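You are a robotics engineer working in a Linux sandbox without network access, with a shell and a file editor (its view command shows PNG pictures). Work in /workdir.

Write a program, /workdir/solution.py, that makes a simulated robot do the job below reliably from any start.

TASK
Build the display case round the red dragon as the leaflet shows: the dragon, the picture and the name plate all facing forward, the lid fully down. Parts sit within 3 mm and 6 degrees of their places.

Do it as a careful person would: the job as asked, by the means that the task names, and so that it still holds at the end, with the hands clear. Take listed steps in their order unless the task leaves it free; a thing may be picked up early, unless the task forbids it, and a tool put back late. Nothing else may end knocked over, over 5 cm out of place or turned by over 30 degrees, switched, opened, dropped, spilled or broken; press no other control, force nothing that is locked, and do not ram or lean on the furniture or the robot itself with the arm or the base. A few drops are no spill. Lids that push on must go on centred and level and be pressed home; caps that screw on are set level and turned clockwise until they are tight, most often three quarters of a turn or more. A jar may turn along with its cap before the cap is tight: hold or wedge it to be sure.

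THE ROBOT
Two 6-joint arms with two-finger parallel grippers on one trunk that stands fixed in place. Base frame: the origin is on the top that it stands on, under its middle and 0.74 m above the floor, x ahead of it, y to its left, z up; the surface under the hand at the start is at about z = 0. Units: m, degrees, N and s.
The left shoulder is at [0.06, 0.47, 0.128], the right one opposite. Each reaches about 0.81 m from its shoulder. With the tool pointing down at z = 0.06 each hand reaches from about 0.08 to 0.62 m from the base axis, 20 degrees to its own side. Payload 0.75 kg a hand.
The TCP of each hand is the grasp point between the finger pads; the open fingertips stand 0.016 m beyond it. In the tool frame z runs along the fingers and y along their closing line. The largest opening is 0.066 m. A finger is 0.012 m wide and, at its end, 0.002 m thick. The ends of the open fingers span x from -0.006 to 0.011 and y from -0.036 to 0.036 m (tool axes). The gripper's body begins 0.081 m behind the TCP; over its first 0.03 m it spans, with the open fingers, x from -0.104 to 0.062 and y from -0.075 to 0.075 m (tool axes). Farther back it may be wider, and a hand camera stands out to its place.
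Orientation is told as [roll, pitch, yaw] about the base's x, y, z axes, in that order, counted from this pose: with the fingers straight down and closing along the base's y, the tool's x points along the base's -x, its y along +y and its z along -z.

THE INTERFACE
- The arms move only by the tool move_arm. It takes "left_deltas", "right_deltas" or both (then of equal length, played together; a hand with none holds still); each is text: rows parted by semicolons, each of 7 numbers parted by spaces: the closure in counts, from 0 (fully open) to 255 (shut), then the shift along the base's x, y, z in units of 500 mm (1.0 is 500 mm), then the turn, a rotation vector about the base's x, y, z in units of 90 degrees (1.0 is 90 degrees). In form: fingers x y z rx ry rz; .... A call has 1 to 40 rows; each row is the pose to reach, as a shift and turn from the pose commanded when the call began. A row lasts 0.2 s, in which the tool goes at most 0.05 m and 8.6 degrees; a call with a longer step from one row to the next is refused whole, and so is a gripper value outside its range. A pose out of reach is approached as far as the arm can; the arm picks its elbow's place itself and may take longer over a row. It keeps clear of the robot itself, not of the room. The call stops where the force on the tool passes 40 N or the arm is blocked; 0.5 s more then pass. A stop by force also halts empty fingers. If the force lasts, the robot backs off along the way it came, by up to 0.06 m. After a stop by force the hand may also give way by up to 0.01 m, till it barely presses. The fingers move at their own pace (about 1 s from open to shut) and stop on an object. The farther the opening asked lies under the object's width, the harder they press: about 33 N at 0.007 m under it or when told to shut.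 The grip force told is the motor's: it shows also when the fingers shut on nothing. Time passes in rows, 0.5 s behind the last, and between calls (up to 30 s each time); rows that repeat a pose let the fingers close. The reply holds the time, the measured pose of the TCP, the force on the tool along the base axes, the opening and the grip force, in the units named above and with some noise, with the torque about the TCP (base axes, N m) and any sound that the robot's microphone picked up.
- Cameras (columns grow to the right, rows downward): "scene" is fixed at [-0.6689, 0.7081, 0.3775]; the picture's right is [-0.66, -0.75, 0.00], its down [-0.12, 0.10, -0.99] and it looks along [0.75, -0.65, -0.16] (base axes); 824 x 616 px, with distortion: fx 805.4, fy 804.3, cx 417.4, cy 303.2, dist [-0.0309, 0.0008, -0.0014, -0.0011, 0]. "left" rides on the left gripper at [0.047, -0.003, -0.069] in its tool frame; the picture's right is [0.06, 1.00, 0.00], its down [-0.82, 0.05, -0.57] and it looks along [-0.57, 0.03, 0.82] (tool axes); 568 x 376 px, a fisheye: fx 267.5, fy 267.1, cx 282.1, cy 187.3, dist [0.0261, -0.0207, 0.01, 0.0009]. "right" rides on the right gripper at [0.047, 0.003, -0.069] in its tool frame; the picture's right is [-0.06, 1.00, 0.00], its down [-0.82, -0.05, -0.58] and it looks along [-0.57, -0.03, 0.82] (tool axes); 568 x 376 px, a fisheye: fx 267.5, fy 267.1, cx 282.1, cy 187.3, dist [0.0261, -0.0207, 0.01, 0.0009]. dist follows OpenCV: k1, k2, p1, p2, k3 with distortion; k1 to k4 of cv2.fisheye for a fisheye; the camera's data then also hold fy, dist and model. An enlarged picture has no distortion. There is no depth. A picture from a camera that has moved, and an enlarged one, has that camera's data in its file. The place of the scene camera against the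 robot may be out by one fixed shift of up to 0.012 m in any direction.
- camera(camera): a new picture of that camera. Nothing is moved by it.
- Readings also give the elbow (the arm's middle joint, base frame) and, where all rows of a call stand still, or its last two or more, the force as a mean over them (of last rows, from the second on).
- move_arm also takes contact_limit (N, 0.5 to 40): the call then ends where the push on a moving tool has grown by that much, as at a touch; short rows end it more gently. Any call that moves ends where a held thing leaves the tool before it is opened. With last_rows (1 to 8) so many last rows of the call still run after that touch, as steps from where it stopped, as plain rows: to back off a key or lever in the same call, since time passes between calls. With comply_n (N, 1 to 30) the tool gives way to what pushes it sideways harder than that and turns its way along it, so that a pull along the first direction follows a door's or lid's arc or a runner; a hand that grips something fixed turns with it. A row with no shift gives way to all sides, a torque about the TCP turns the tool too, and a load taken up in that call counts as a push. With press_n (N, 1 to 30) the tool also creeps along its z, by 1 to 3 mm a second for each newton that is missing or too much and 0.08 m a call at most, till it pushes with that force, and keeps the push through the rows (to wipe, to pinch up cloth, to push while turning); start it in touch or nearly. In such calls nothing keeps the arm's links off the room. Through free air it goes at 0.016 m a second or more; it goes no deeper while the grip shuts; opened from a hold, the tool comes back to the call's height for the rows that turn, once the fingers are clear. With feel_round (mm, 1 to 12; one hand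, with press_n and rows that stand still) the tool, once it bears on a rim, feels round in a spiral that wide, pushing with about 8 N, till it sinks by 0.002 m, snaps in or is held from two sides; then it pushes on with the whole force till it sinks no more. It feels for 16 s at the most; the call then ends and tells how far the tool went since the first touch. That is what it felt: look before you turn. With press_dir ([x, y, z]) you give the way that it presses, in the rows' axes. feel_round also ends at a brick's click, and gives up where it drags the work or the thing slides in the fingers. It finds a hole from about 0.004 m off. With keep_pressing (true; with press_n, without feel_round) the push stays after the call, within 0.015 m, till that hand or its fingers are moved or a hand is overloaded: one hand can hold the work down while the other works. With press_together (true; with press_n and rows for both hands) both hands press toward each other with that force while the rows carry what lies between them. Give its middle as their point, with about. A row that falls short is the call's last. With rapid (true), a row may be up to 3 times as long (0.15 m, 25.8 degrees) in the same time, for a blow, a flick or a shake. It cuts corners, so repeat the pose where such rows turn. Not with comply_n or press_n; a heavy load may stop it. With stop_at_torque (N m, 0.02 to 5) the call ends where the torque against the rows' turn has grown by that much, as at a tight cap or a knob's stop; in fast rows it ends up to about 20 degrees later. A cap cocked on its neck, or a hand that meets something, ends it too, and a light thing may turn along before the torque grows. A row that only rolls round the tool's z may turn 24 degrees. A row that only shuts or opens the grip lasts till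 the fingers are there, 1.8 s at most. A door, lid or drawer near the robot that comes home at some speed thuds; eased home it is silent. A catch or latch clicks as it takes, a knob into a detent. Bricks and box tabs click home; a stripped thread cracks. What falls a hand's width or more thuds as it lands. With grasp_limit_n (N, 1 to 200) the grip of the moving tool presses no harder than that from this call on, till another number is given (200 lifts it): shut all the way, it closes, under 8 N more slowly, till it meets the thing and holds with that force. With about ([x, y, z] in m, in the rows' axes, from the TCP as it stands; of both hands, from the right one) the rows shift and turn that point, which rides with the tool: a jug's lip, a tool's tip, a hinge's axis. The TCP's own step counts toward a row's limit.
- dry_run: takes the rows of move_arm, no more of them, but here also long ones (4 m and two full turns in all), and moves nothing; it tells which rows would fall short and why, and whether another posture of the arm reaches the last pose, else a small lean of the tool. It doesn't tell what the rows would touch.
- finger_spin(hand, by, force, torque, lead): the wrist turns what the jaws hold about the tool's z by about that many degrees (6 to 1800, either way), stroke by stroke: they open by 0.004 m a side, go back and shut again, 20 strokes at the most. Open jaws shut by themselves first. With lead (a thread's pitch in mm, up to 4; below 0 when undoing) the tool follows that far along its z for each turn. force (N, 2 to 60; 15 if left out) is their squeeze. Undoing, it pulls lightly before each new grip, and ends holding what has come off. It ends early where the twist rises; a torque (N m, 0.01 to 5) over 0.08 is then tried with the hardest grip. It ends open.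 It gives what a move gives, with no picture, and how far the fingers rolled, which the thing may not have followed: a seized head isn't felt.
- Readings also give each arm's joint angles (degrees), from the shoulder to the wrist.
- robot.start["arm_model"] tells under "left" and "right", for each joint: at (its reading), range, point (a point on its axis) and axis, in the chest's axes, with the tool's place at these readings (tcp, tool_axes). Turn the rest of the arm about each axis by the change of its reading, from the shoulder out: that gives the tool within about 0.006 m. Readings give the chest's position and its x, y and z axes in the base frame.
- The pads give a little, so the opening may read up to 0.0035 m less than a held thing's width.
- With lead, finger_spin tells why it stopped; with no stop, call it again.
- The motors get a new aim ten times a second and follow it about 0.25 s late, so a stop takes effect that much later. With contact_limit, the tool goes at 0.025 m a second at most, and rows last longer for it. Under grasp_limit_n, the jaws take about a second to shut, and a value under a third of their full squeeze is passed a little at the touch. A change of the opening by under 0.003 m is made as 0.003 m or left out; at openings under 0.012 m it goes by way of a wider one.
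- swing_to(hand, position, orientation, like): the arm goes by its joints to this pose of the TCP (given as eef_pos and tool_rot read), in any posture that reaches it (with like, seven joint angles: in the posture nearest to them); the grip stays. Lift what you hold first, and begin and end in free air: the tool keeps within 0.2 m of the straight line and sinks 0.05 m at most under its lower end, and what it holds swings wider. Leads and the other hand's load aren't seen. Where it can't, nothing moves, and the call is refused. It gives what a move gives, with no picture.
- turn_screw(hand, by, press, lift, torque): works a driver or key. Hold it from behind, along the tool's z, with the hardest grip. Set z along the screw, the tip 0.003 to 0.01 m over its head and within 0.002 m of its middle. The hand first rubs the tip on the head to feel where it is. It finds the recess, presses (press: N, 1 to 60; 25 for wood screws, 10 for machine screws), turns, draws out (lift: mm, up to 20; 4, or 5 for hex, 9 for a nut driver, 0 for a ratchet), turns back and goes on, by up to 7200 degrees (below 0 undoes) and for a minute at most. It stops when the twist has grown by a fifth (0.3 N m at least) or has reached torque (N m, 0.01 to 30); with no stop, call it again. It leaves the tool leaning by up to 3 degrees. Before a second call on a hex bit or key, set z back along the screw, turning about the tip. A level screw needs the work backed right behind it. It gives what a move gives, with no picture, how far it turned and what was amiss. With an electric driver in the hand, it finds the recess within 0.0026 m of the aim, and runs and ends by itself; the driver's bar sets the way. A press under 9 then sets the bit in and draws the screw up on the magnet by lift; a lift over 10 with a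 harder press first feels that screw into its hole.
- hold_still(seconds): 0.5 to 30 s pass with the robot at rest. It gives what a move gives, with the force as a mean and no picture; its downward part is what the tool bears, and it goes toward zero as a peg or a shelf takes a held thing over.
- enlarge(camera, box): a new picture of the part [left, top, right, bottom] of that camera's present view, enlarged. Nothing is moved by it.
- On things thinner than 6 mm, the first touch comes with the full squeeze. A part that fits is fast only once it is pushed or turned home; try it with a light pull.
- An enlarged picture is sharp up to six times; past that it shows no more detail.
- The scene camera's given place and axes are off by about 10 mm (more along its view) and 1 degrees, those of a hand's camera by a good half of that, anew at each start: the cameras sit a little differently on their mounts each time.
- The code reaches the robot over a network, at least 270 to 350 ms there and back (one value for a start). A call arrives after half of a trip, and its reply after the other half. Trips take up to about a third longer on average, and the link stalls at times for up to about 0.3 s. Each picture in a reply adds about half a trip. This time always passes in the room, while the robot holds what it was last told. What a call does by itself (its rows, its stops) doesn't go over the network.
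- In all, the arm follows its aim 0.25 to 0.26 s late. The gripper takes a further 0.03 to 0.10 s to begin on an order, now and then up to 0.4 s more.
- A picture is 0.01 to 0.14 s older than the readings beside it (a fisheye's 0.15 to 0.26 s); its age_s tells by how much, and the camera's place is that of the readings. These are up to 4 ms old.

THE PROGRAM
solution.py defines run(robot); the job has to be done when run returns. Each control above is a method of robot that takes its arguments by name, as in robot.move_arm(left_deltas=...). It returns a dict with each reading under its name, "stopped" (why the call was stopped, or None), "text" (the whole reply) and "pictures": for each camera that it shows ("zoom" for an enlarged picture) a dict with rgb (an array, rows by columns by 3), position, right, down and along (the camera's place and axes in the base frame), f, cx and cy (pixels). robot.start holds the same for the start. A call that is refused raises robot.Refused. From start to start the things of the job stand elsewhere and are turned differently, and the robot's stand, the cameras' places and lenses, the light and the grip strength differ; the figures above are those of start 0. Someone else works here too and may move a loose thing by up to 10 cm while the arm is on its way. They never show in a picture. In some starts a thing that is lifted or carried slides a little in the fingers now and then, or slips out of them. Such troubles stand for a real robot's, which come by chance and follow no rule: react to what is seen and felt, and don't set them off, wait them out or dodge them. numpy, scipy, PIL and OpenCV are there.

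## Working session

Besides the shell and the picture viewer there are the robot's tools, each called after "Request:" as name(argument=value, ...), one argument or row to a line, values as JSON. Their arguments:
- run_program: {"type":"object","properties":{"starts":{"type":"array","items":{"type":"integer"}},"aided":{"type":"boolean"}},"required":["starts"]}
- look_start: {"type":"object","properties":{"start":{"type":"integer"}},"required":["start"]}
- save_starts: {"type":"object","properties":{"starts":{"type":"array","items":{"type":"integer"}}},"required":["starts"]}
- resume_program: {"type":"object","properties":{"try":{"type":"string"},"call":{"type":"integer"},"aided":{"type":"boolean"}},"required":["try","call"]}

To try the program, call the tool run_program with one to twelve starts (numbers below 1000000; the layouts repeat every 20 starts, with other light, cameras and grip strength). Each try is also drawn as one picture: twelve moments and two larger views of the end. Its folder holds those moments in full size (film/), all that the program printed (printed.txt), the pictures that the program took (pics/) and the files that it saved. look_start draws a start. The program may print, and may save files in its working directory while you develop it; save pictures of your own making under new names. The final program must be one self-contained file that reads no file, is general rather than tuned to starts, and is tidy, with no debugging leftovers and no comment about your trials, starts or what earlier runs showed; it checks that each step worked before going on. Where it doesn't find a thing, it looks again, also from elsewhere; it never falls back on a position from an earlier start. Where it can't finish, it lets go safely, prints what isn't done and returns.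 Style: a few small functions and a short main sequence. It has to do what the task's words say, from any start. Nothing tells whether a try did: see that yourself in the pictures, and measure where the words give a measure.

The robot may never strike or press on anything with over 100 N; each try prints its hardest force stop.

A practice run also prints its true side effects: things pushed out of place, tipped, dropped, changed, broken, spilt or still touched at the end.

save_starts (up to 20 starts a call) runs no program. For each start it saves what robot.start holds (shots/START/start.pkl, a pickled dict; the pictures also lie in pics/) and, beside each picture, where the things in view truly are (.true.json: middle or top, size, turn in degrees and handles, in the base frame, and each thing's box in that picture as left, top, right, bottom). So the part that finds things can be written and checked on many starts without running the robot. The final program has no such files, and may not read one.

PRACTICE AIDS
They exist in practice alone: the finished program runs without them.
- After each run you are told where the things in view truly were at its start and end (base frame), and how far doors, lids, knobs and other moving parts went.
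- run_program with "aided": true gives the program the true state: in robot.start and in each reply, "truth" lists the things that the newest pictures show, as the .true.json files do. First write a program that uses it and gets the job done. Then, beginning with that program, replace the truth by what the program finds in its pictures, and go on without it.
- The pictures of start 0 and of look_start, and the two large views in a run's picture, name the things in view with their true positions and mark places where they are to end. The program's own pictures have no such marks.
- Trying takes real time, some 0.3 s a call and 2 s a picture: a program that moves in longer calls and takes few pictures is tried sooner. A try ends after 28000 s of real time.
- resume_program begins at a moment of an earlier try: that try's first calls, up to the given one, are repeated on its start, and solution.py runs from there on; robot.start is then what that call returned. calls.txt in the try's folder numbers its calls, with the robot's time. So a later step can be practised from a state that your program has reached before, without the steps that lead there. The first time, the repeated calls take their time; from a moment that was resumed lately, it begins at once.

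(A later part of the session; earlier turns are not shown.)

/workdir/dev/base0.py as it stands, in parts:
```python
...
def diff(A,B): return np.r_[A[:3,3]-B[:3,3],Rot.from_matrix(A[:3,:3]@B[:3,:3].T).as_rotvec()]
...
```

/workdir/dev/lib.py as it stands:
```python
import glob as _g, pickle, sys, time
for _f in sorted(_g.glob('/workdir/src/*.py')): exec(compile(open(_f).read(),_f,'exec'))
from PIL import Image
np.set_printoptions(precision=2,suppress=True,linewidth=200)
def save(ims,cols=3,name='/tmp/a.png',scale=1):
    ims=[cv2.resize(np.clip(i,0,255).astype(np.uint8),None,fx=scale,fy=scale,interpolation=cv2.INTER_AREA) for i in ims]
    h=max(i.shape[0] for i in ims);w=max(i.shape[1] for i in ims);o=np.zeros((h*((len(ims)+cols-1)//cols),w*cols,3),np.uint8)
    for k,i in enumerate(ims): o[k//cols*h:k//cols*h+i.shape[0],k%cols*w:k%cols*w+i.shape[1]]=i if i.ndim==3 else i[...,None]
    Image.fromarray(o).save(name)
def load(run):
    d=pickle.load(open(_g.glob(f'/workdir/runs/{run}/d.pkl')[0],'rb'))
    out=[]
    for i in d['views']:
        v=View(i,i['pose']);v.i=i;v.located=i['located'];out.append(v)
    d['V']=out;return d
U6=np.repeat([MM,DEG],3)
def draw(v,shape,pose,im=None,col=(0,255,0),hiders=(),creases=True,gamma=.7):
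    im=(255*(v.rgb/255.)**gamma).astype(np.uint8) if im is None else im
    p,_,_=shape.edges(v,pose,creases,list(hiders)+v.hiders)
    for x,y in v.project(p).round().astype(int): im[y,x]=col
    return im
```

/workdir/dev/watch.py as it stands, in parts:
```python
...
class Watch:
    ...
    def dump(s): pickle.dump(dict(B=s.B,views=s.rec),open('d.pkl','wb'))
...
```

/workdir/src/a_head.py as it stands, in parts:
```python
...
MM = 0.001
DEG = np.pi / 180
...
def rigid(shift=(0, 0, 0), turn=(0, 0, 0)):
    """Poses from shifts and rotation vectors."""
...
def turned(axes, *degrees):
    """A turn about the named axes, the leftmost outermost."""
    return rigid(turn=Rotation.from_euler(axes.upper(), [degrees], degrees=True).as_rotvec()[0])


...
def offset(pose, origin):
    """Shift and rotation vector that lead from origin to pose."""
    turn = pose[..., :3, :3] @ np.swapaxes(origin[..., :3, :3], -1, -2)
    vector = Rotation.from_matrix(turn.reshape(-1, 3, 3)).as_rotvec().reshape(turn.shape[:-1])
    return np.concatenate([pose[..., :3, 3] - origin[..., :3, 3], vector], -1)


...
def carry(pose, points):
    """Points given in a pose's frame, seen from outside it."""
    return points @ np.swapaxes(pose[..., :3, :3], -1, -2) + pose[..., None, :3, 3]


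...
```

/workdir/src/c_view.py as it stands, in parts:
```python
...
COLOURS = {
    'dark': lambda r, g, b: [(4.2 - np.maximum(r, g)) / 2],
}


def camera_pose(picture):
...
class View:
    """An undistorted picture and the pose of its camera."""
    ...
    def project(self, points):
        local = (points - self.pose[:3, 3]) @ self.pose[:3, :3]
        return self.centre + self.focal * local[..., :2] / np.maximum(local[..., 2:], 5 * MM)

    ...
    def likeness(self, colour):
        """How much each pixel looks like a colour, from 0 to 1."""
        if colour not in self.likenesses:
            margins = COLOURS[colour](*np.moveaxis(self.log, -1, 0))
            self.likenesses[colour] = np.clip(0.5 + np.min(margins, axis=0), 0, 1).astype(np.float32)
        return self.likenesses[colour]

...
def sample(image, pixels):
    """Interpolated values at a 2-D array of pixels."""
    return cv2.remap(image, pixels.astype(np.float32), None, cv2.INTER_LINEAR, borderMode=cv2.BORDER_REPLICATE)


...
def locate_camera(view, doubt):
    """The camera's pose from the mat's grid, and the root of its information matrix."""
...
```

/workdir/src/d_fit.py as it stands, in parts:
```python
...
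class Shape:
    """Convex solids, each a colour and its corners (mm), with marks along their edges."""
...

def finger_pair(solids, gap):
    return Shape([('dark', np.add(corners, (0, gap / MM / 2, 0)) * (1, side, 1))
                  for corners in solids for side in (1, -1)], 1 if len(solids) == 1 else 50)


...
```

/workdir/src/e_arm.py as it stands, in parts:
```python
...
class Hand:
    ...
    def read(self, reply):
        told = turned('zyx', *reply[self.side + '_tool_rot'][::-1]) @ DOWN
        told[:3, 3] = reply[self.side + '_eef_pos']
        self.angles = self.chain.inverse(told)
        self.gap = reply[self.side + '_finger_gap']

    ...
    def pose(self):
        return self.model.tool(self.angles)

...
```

View /tmp/a.png

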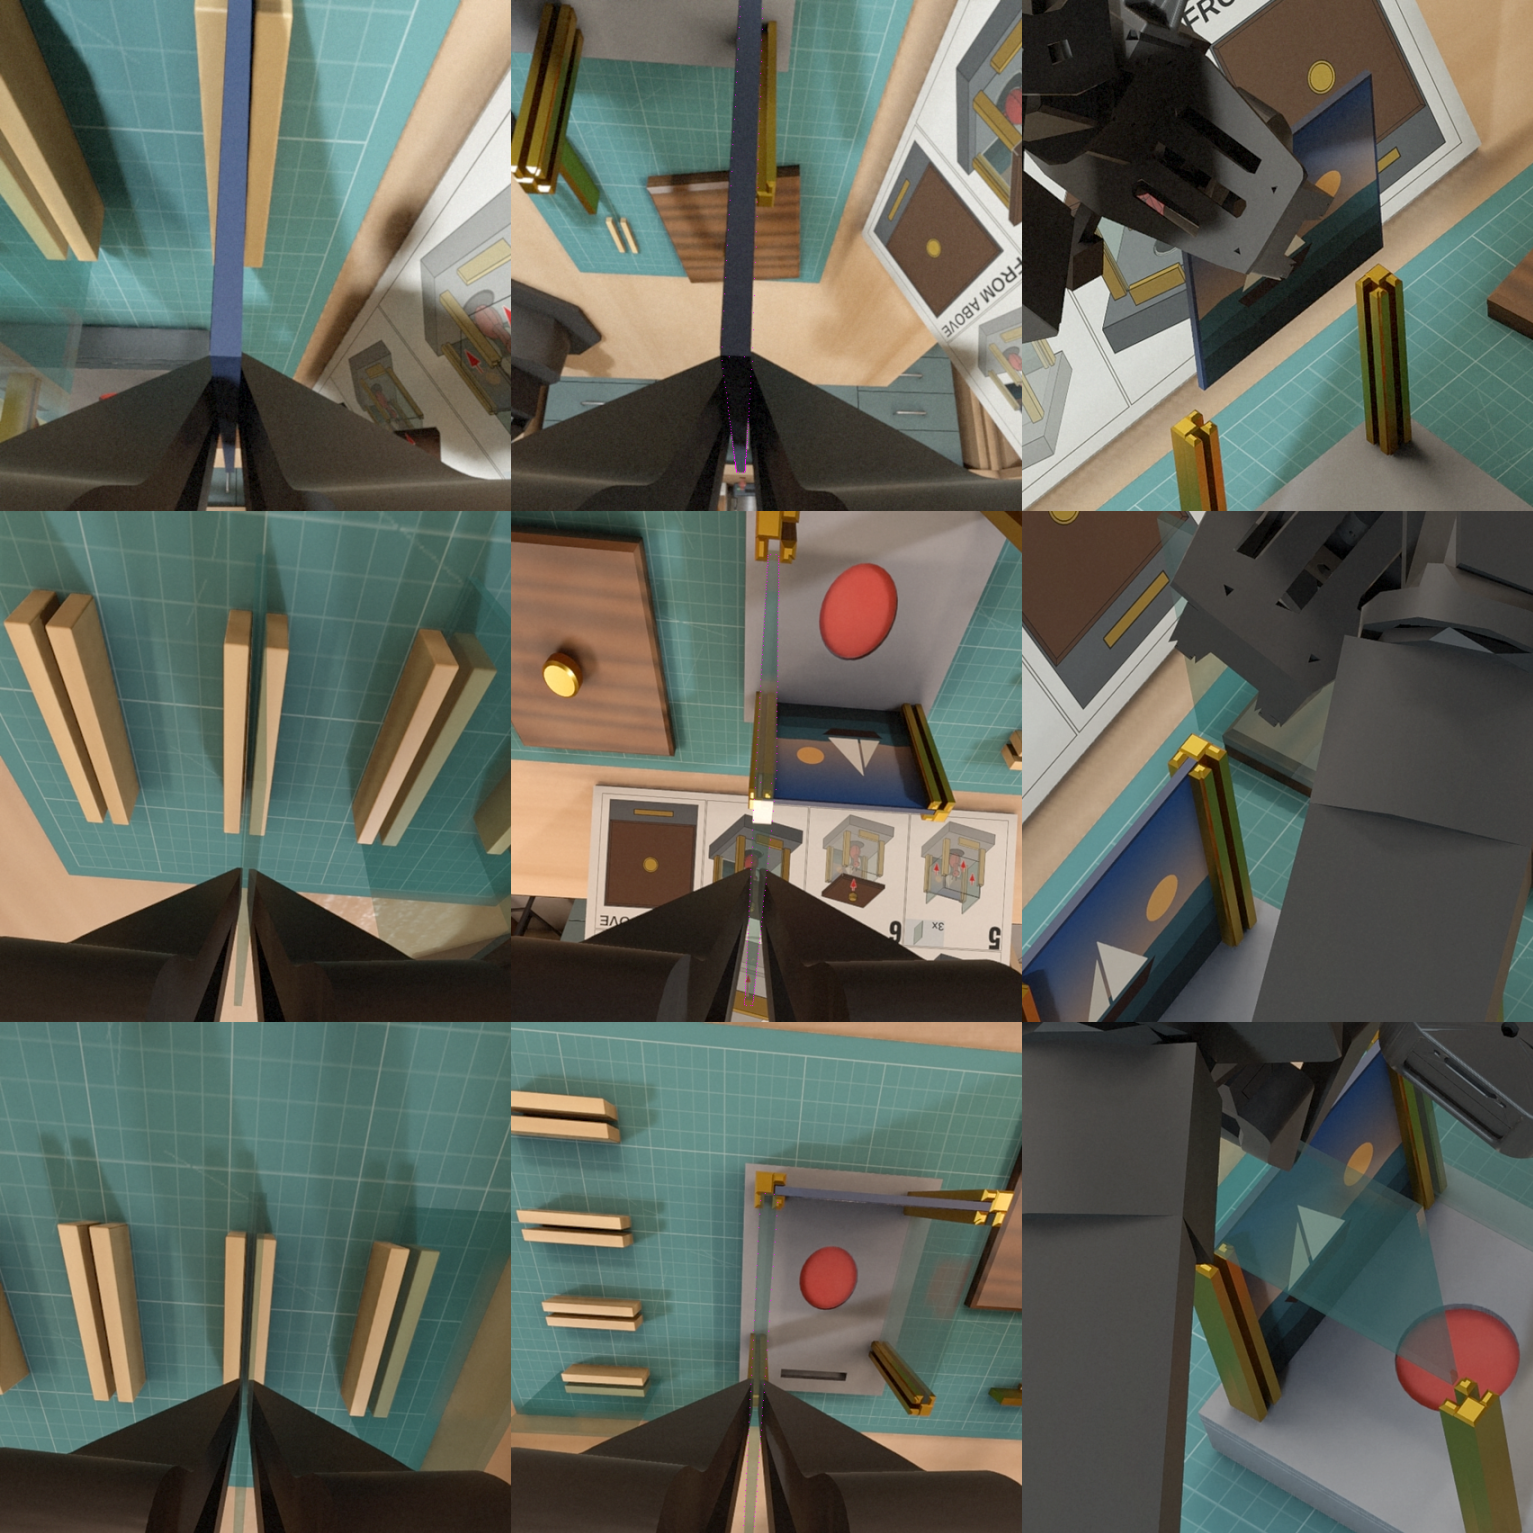

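```bash
cd /workdir && cat > /tmp/t.py <<'E'
exec(open('/workdir/dev/lib.py').read())
box=lambda *r:list(itertools.product(*r))
sol=[('dark',box((-82,74),(-64,64),(8,38)))]
for sx,sy in box((1,-1),(1,-1)):
    for b in (box((47.9,55.5),(47.9,55.5),(38,138)),box((42.6,47.9),(51.4,55.5),(38,138)),box((51.4,55.5),(42.6,47.9),(38,138))):
        sol.append(('dark',np.array(b)*(sx,sy,1)+(10,0,0)))
S=Shape(sol,1.5)
ims=[]
for run,ks in (('013_start4',(2,)),('013_start7',(2,)),('013_start2',(7,))):
    V=load(run)['V'];print([v.located for v in V])
    for k in ks:
        v=V[k];ims.append(draw(v,S,np.eye(4),None,(255,0,255)))
        try:
            p,I=locate_camera(v,2.5*DEG);print(offset(p,v.pose)/U6,np.sqrt(np.diag(inv(I.T@I)))/U6)
        except Failed as e: print(e)
save(ims,3,scale=1.1)
E
rm -f /tmp/a.png; python3 /tmp/t.py
```

```text
[True, True, True, None]
[-0.22  0.27 -0.39 -0.08 -0.05 -0.01] [0.99 0.94 0.98 0.22 0.16 0.09]
[True, True, True, None, True, True, True]
[-0.11  0.09  0.13 -0.03 -0.01 -0.01] [0.92 0.82 0.88 0.2  0.15 0.08]
[True, True, True, None, True, True, True, True, None, True, True, True, True, None, True, True, True, True, None, True]
[ 0.47  0.42  0.39 -0.06  0.11 -0.03] [1.56 1.69 1.4  0.26 0.37 0.15]
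```

View /tmp/a.png

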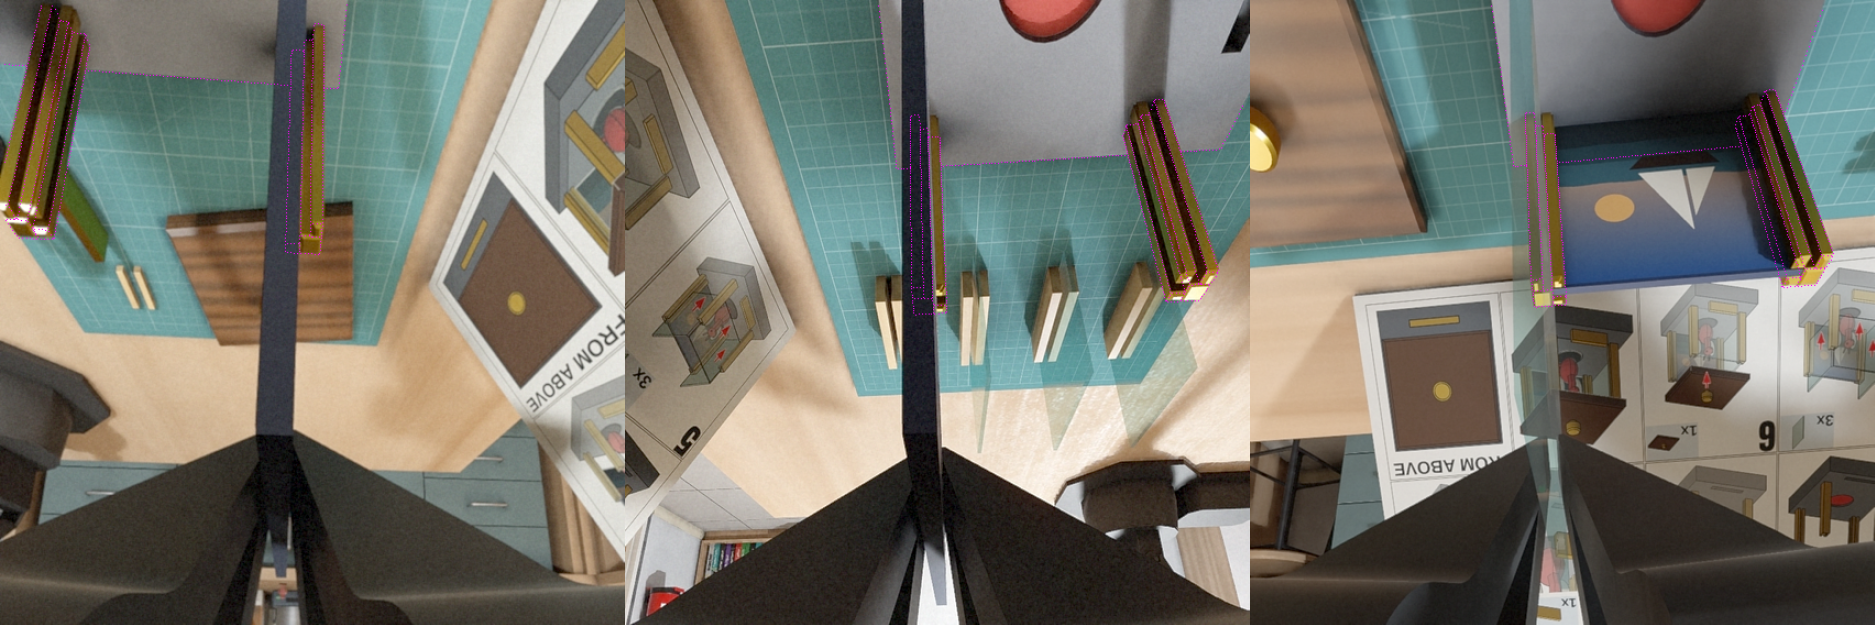

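```bash
cd /workdir && sed -n 24,42p runs/013_start4/calls.txt | cut -c1-260; ls runs/013_start4 runs/013_start4/film
```

```text
24 40.4 s move_arm
25 40.8 s enlarge
26 43.0 s move_arm
27 46.6 s move_arm
28 46.9 s enlarge
29 47.5 s enlarge
30 50.0 s move_arm
31 52.3 s move_arm
32 54.6 s move_arm
33 57.0 s move_arm
34 59.3 s move_arm
35 61.6 s move_arm
36 63.9 s move_arm
37 66.2 s move_arm
38 68.5 s move_arm
39 70.7 s move_arm
40 73.0 s move_arm
41 75.3 s move_arm
42 80.6 s move_arm
runs/013_start4:
calls.txt
d.pkl
film
film.png
pics
printed.txt
solution.py

runs/013_start4/film:
00_0s.png
01_6s.png
02_14s.png
03_22s.png
04_35s.png
05_40s.png
06_52s.png
07_59s.png
08_66s.png
09_73s.png
10_81s.png
11_81s.png
```

View /workdir/runs/013_start4/film.png

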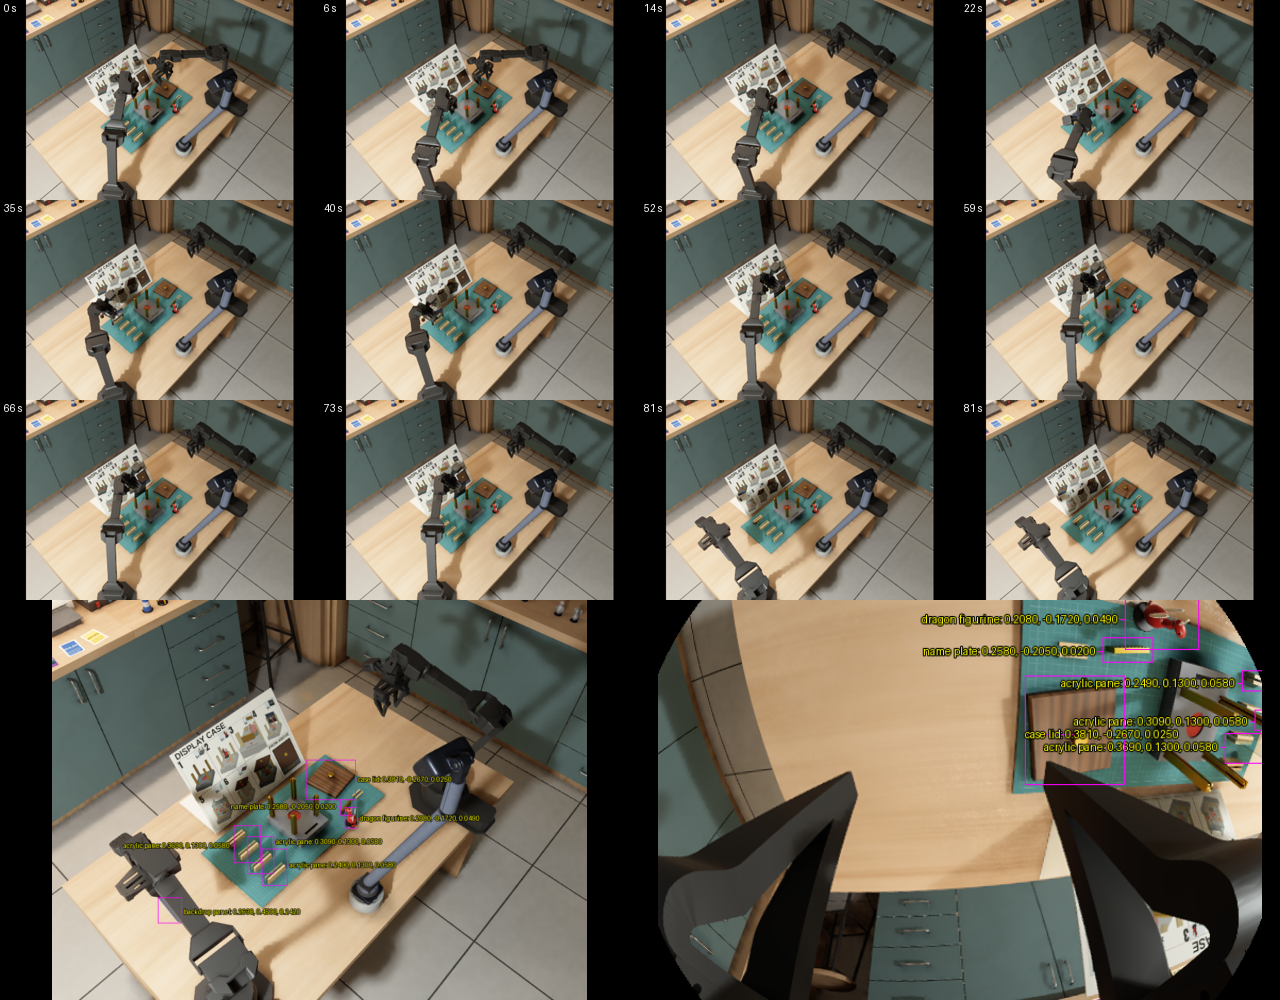

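```bash
cd /workdir && cat > solution.py <<'E'
def run(robot):
    r=robot.enlarge(camera='left',box=[142,0,426,188])
    print([t for t in r['truth'] if 'back' in t['name']], robot.start['text'][:300])
    r=robot.enlarge(camera='left',box=[71,0,497,282])
    r=robot.enlarge(camera='scene',box=[340,230,480,335])
E
```

```text
(no output)
```

Request:
resume_program(
  try="013_start4",
  call=31,
  aided=true,
)

```text
start 4: the program ran to its end; ended at 54 s after 3 calls; force stops 0; side effects: case back is still touched; picture: runs/014_start4/film.png
truly, at the start (base frame, m): dragon figurine middle [0.208, -0.172, 0.049], turned 117.0 degrees; name plate middle [0.258, -0.205, 0.02], turned -81.0 degrees; backdrop panel middle [0.429, 0.13, 0.058], turned -90.0 degrees; acrylic pane middle [0.369, 0.13, 0.058], turned -90.0 degrees; acrylic pane middle [0.309, 0.13, 0.058], turned -90.0 degrees; acrylic pane middle [0.249, 0.13, 0.058], turned -90.0 degrees; case lid middle [0.381, -0.267, 0.025], turned -171.0 degrees; case plinth middle [0.336, -0.055, 0.073], turned -90.0 degrees; work board middle [0.34, -0.055, 0.016], turned -90.0 degrees; display case leaflet middle [0.6, -0.058, 0.133], turned -90.0 degrees
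truly, at the end (base frame, m): dragon figurine middle [0.208, -0.172, 0.049], turned 117.0 degrees; name plate middle [0.258, -0.205, 0.02], turned -81.0 degrees; backdrop panel middle [0.404, -0.052, 0.187], turned -89.0 degrees; acrylic pane middle [0.369, 0.13, 0.058], turned -90.0 degrees; acrylic pane middle [0.309, 0.13, 0.058], turned -90.0 degrees; acrylic pane middle [0.249, 0.13, 0.058], turned -90.0 degrees; case lid middle [0.381, -0.267, 0.025], turned -172.0 degrees; case plinth middle [0.336, -0.055, 0.073], turned -90.0 degrees; work board middle [0.34, -0.055, 0.016], turned -90.0 degrees; display case leaflet middle [0.6, -0.058, 0.133], turned -90.0 degrees
[{'name': 'backdrop panel', 'centre': [0.404, -0.052, 0.187], 'size': [0.095, 0.003, 0.099], 'yaw': -90.0, 'tilt': 1, 'foot_top_z': [0.137, 0.237]}] time_s: 52.3
left_eef_pos: [0.4043, -0.0459, 0.2406]
left_tool_rot: [1.7, -42.6, -90.7]
left_contact_force: [7.3, -4.9, 12.2]
left_torque: [0.38, 0.21, -0.03]
left_finger_gap: 0.002
left_grasp_force: 27.6
left_joint angles: [48.2, 33.0, 0.0, 49.3, 28.5, 65.5, -46.2]
left_elbow: [0.2021, 0.3112, 0.34
```

```bash
cd /workdir && ls runs/014_start4/pics runs/013_start4/pics | tr '\n' ' '; cat > /tmp/t.py <<'E'
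exec(open('/workdir/dev/lib.py').read())
V=load('013_start4')['V']
f=sorted(_g.glob('runs/014_start4/pics/*zoom.png'))
g=lambda r:255*(np.asarray(r,float)/255.)**.5
ims=[g(V[1].rgb),g(V[2].rgb),g(Image.open(f[0]))]
save([cv2.resize(i[340:,170:340],None,fx=3,fy=3) for i in ims],3)
E
rm -f /tmp/a.png; python3 /tmp/t.py
```

```text
runs/013_start4/pics: 000_left.json 000_left.png 000_right.json 000_right.png 000_scene.json 000_scene.png 001_zoom.json 001_zoom.png 002_zoom.json 002_zoom.png 004_zoom.json 004_zoom.png 005_zoom.json 005_zoom.png 006_zoom.json 006_zoom.png 007_zoom.json 007_zoom.png 009_zoom.json 009_zoom.png 011_zoom.json 011_zoom.png 012_zoom.json 012_zoom.png 013_zoom.json 013_zoom.png 017_zoom.json 017_zoom.png 020_zoom.json 020_zoom.png 022_zoom.json 022_zoom.png 025_zoom.json 025_zoom.png 030_zoom.json 030_zoom.png 034_zoom.json 034_zoom.png 035_zoom.json 035_zoom.png  runs/014_start4/pics: 040_zoom.json 040_zoom.png 041_zoom.json 041_zoom.png 042_zoom.json 042_zoom.png 
```

View /tmp/a.png

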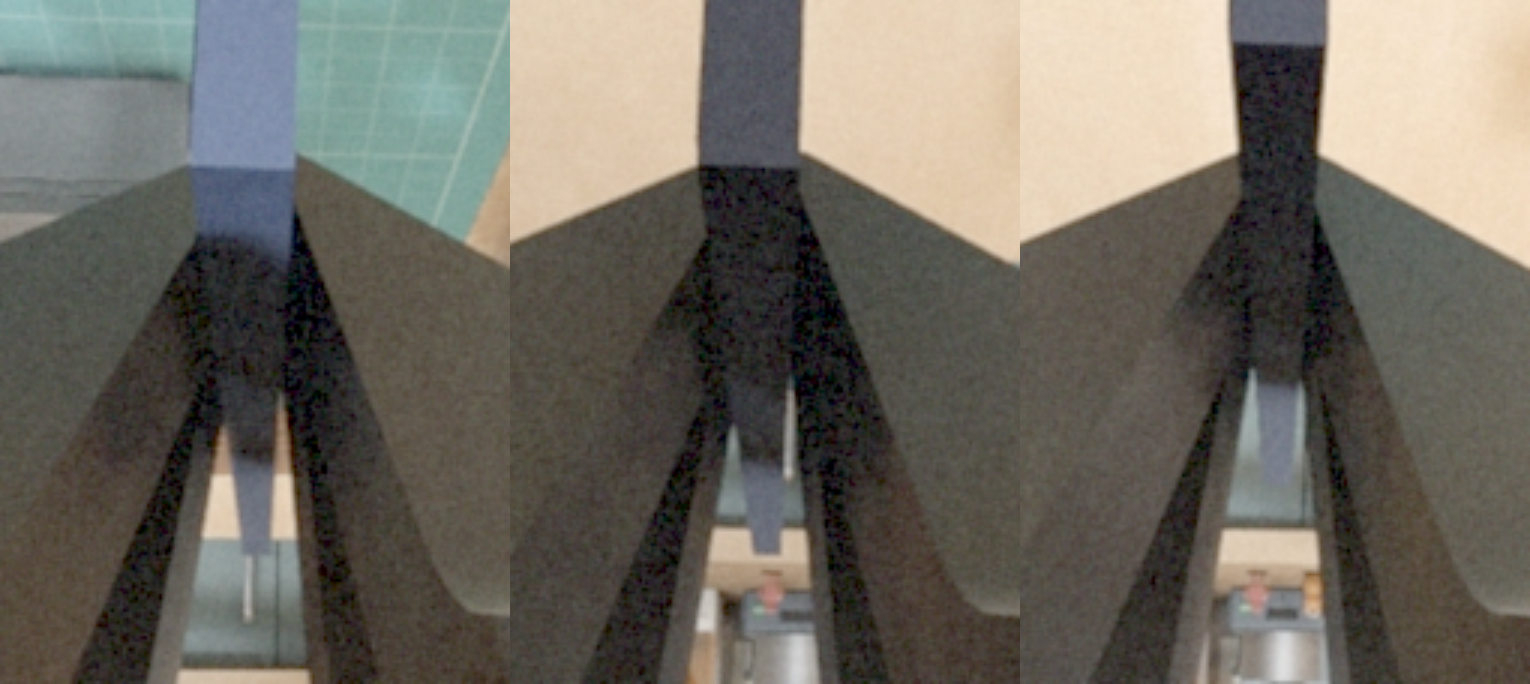

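```bash
cd /workdir && cat > /tmp/t.py <<'E'
exec(open('/workdir/dev/lib.py').read())
from scipy.optimize import least_squares
V=load('013_start4')['V'];v=V[2];P=v.i['tool']@v.i['hold']
pts=np.array([(0,47.5,99),(0,-47.5,99)])*MM
print(v.project(carry(P,pts)),340+167/3,340+553/3, carry(inv(P),v.pose[None,:3,3])/MM)
obs=np.array([340+44/3,340+483/3])-np.array([340+167/3,340+553/3])+v.project(carry(P,pts))[:,1]
print(least_squares(lambda x:v.project(carry(P@rigid((0,x[0]*MM,x[1]*MM)),pts))[:,1]-obs,[0,0]).x)
G=rigid((0,0,.081))
print(least_squares(lambda x:v.project(carry(P@G@turned('x',x[0])@inv(G)@rigid((0,0,x[1]*MM)),pts))[:,1]-obs,[0,0]).x)
f=sorted(_g.glob('runs/014_start4/pics/*zoom.png'))
for im,y in ((V[2].rgb,392),(np.asarray(Image.open(f[0]),float),351)):
    g=abs(np.diff(im[y-3:y+2,215:290].mean((0,2))));x=np.arange(len(g));w=np.maximum(g-4,0)
    print((w*x)[38:].sum()/w[38:].sum()-(w*x)[:38].sum()/w[:38].sum())
E
python3 /tmp/t.py
```

```text
[[250.87 395.93]
 [254.66 524.56]] 395.6666666666667 524.3333333333334 [[  0.99  79.91 114.16]]
[-8.43 -9.05]
[ 2.   -5.95]
37.20620216065159
33.60589277549154
```

Request:
resume_program(
  try="013_start4",
  call=30,
  aided=true,
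)

```text
start 4: the program ran to its end; ended at 52 s after 3 calls; force stops 0; side effects: case back is still touched; picture: runs/015_start4/film.png
truly, at the start (base frame, m): dragon figurine middle [0.208, -0.172, 0.049], turned 117.0 degrees; name plate middle [0.258, -0.205, 0.02], turned -81.0 degrees; backdrop panel middle [0.429, 0.13, 0.058], turned -90.0 degrees; acrylic pane middle [0.369, 0.13, 0.058], turned -90.0 degrees; acrylic pane middle [0.309, 0.13, 0.058], turned -90.0 degrees; acrylic pane middle [0.249, 0.13, 0.058], turned -90.0 degrees; case lid middle [0.381, -0.267, 0.025], turned -171.0 degrees; case plinth middle [0.336, -0.055, 0.073], turned -90.0 degrees; work board middle [0.34, -0.055, 0.016], turned -90.0 degrees; display case leaflet middle [0.6, -0.058, 0.133], turned -90.0 degrees
truly, at the end (base frame, m): dragon figurine middle [0.208, -0.172, 0.049], turned 117.0 degrees; name plate middle [0.258, -0.205, 0.02], turned -81.0 degrees; backdrop panel middle [0.405, -0.052, 0.187], turned -90.0 degrees; acrylic pane middle [0.369, 0.13, 0.058], turned -90.0 degrees; acrylic pane middle [0.309, 0.13, 0.058], turned -90.0 degrees; acrylic pane middle [0.249, 0.13, 0.058], turned -90.0 degrees; case lid middle [0.381, -0.267, 0.025], turned -172.0 degrees; case plinth middle [0.336, -0.055, 0.073], turned -90.0 degrees; work board middle [0.34, -0.055, 0.016], turned -90.0 degrees; display case leaflet middle [0.6, -0.058, 0.133], turned -90.0 degrees
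[{'name': 'backdrop panel', 'centre': [0.405, -0.052, 0.187], 'size': [0.095, 0.003, 0.099], 'yaw': -90.0, 'tilt': 0, 'foot_top_z': [0.138, 0.237]}] time_s: 50.0
left_eef_pos: [0.4051, -0.046, 0.2411]
left_tool_rot: [0.6, -41.6, -90.2]
left_contact_force: [10.2, -9.5, 8.9]
left_torque: [0.31, 0.18, -0.02]
left_finger_gap: 0.002
left_grasp_force: 27.6
left_joint angles: [48.2, 34.4, 0.0, 46.2, 28.0, 68.2, -45.1]
left_elbow: [0.2061, 0.3072, 0.342
```

```bash
cd /workdir && cat > /tmp/t.py <<'E'
exec(open('/workdir/dev/lib.py').read())
V=load('013_start4')['V']
g=lambda r:255*(np.asarray(r,float)/255.)**.5
ims=[g(V[2].rgb)]+[g(Image.open(sorted(_g.glob(f'runs/{r}_start4/pics/*zoom.png'))[0])) for r in ('015','014')]
save([cv2.resize(i[340:,200:310],None,fx=3,fy=3) for i in ims],3)
E
rm -f /tmp/a.png; python3 /tmp/t.py
```

```text
(no output)
```

View /tmp/a.png

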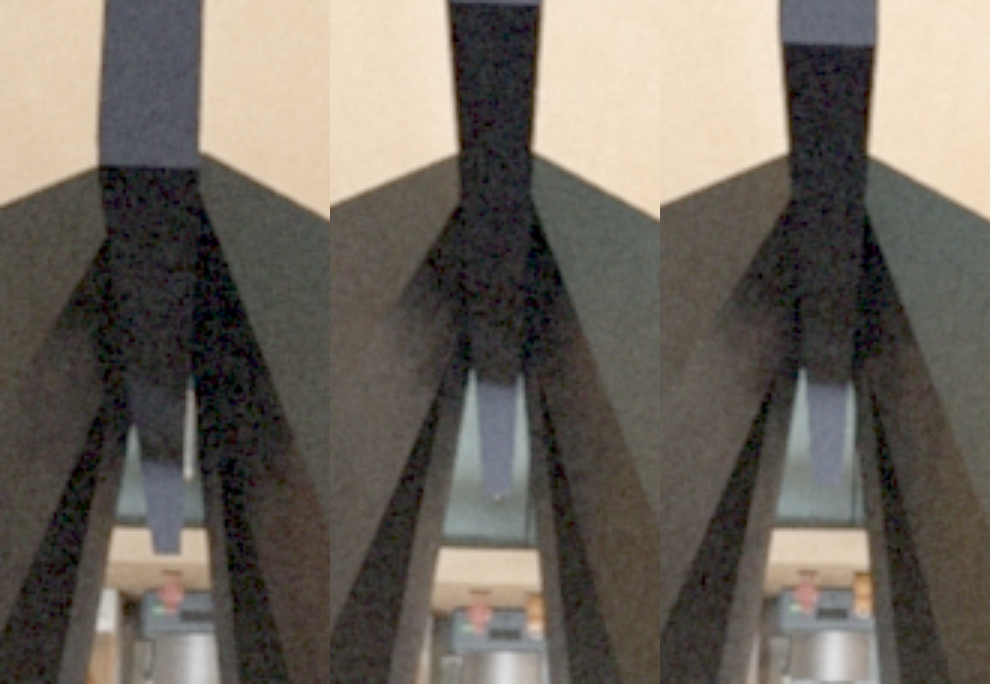

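```bash
cd /workdir
cat > dev/prep.py <<'E'
exec(open('/workdir/dev/lib.py').read())
RUNS=sorted((f.split('/')[-2] for f in _g.glob('/workdir/runs/0[01][019]_start*/d.pkl')),key=lambda r:int(r.split('start')[1]))
out={}
for r in RUNS:
    d=pickle.load(open(f'/workdir/runs/{r}/d.pkl','rb'))
    if len(d['views'])<30: continue
    for name,ks in (('case lid',(16,17)),('name plate',(19,21,23)),('dragon figurine',(25,27,29))):
        out.setdefault(name,[]).append(dict(run=r,B=d['B'],views=[dict(d['views'][k],truth=d['views'][k]['truth'][name]) for k in ks]))
for n,o in out.items(): pickle.dump(o,open('/tmp/%s.pkl'%n.split()[-1],'wb'))
E
python3 dev/prep.py; cat >> dev/lib.py <<'E'
RUNS=sorted((f.split('/')[-2] for f in _g.glob('/workdir/runs/0[01][019]_start*/d.pkl') if not f.split('/')[-2].startswith('019')),key=lambda r:int(r.split('start')[1]))
def cases(n):
    C=pickle.load(open(f'/tmp/{n}.pkl','rb'))
    for c in C:
        c['V']=[View(i,i['pose']) for i in c['views']];t=c['t']=c['views'][-1]['truth']
        c['moved']=any(i['truth']['centre']!=t['centre'] for i in c['views'])
        c['P']=rigid(t['centre']-c['B'])@turned('z',t['yaw']+90);c['s']=int(c['run'].split('start')[1])
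    return C
E
cat > /tmp/t.py <<'E'
exec(open('/workdir/dev/lib.py').read())
C=cases('figurine');print([(c['s'],c['moved'],c['t']['tilt']) for c in C])
save([255*(v.rgb[40:-40,40:-40]/255)**.7 for c in C if c['s'] in (3,5,7,10) for v in c['V']],4,scale=.95)
E
rm -f /tmp/a.png; python3 /tmp/t.py
```

```text
[(0, False, 0), (1, True, 0), (2, False, 17), (3, False, 0), (4, False, 0), (5, False, 99), (6, False, 13), (7, False, 0), (9, False, 0), (10, False, 0), (11, False, 0), (12, False, 0), (13, False, 0), (14, False, 0), (15, False, 0), (16, False, 0), (17, False, 0), (18, False, 0), (19, False, 14)]
```

View /tmp/a.png

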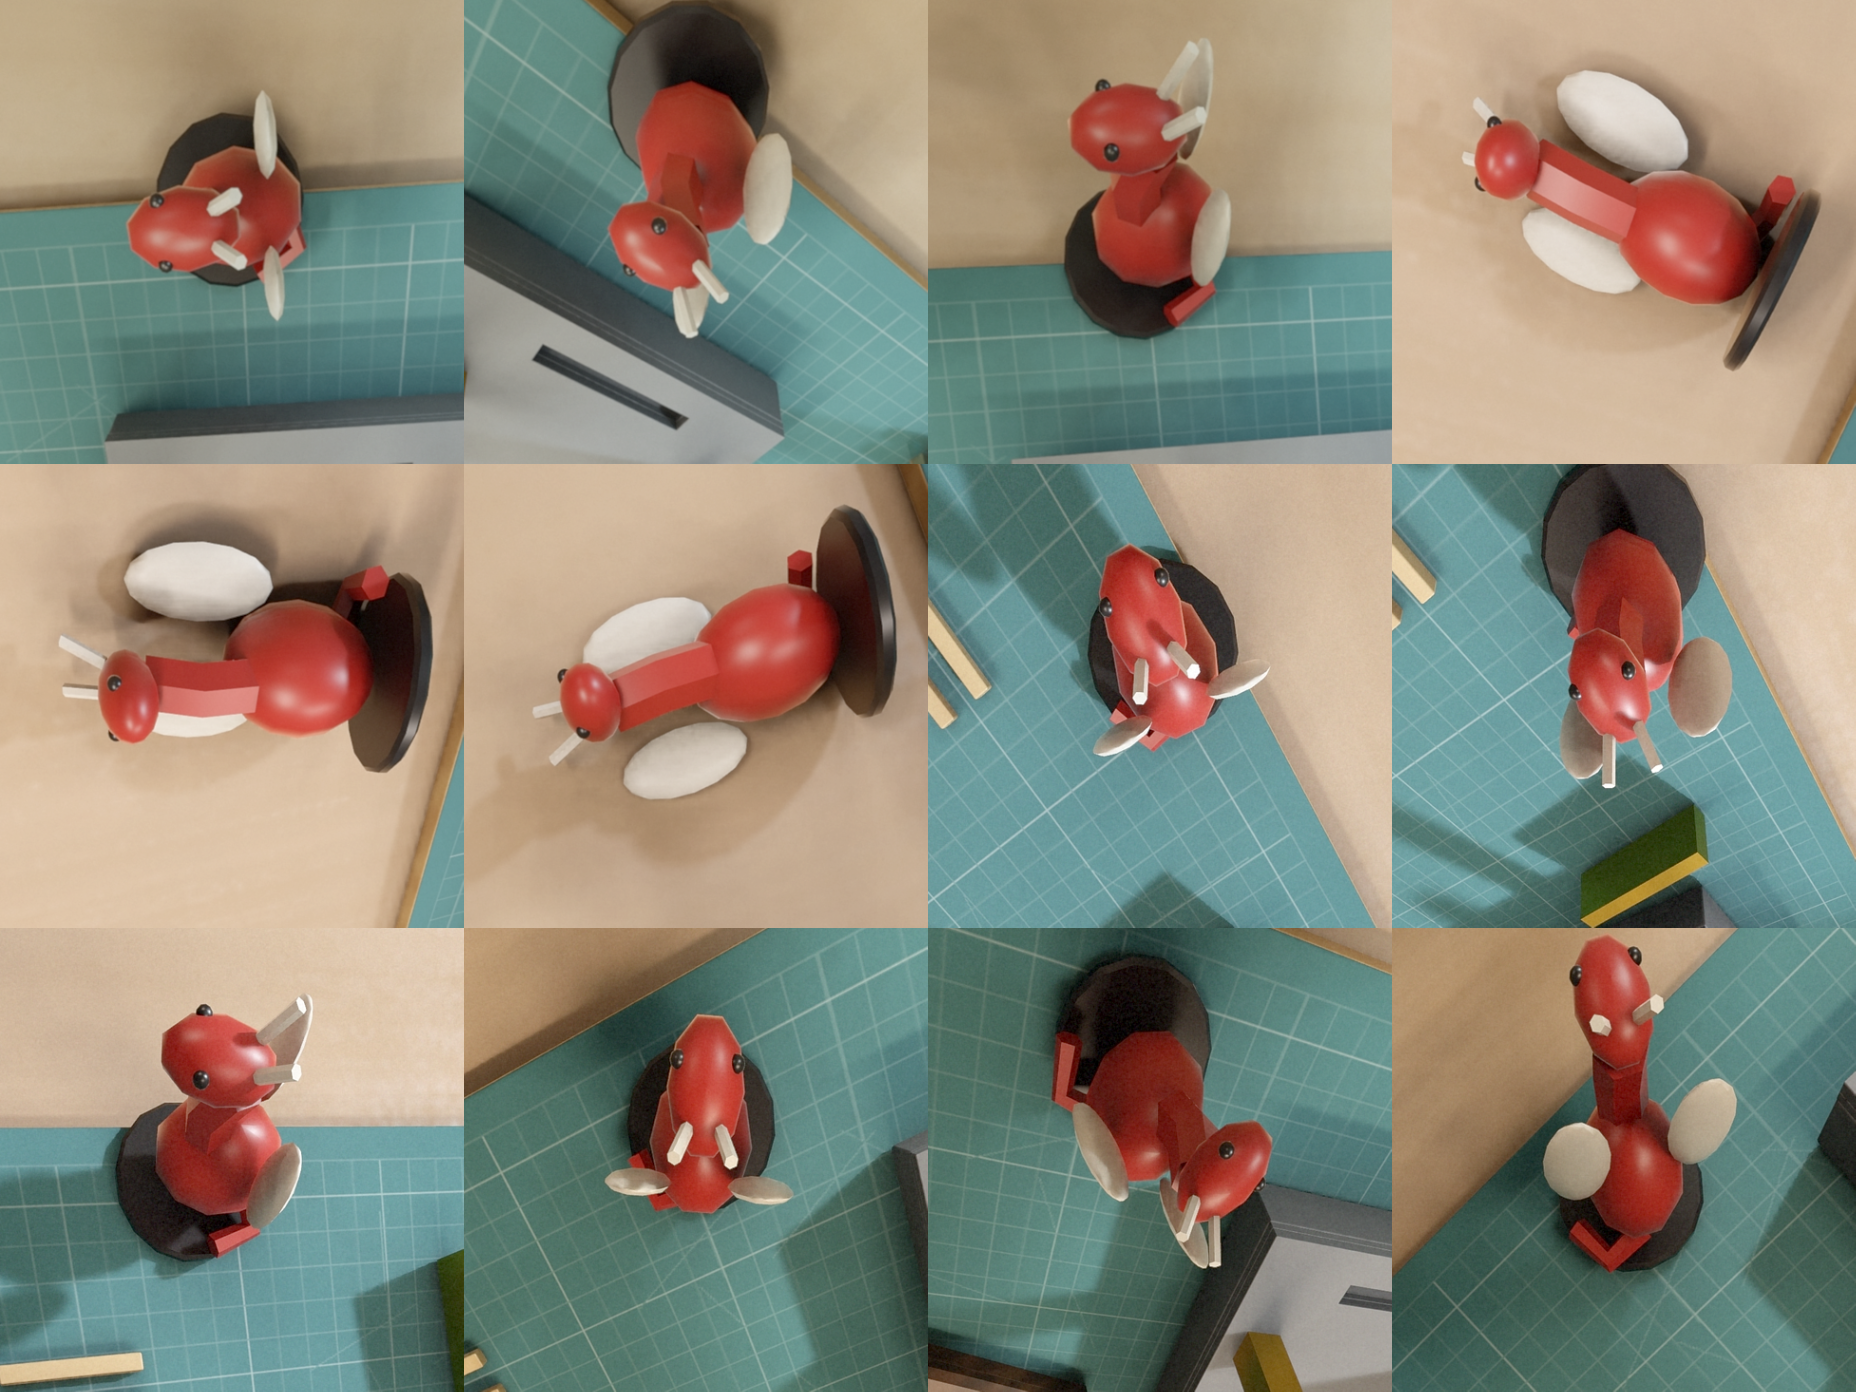

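```bash
cd /workdir && python3 - <<'E'
p='/workdir/src/c_view.py';s=open(p).read()
s=s.replace('''np.maximum(r, g)) / 2],
''','''np.maximum(r, g)) / 2],
    'red': lambda r, g, b: [(r - g - 0.7 * (g - b) - 0.5) / 0.7],
    'white': lambda r, g, b: [(0.3 - r + b) / 0.3, (0.2 - g + r) / 0.4, (g - 4.2) / 0.8],
''')
open(p,'w').write(s)
p='/workdir/src/d_fit.py';s=open(p).read()
s=s.replace('''def finger_pair(''','''def cuboid(xs, ys, zs):
    return np.array(list(itertools.product(xs, ys, zs)))


def lathe(profile, sides=16):
    """Corners of a solid of revolution with this profile of (radius, height)."""
    angles = np.arange(sides) * 2 * np.pi / sides
    return np.array([(radius * np.sin(a), radius * np.cos(a), z) for radius, z in profile for a in angles])


def egg(middle, radii, turn=(0, 0, 0)):
    ball = lathe([(np.sin(a), np.cos(a)) for a in np.linspace(0, np.pi, NLAT)], NLON)
    return carry(turned('zyx', *turn), ball * radii) + middle


NLAT,NLON=8,10
def finger_pair(''')
open(p,'w').write(s)
E
cat > /tmp/t.py <<'E'
exec(open('/workdir/dev/lib.py').read())
C=[c for c in cases('figurine') if not c['moved'] and c['t']['tilt']==0]
g=np.stack(np.meshgrid(np.arange(-30,30,.75),np.arange(-30,30,.75),np.arange(0,84,.75),indexing='ij'),-1)*MM
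acc=np.zeros(g.shape[:3]+(3,));n=0
for c in C:
    for v in c['V']:
        px=v.project(carry(c['P']@rigid((0,0,-.0405)),g.reshape(80,-1,3)))
        acc+=sample(np.stack([v.likeness('red'),v.likeness('white'),v.likeness('dark')],-1),px).reshape(acc.shape);n+=1
        v.likenesses={}
acc/=n;acc/=acc.max((0,1,2));ims=[]
for ax in (1,0,2):
    m=np.clip((acc.max(ax)-.65)/.3,0,1).transpose(1,0,2)[::-1]*255;m=cv2.resize(m,None,fx=7.5,fy=7.5);m[::-100]=128;m[:,::100]=128;ims.append(m)
save(ims,3)
E
rm -f /tmp/a.png; python3 /tmp/t.py
```

```text
(no output)
```

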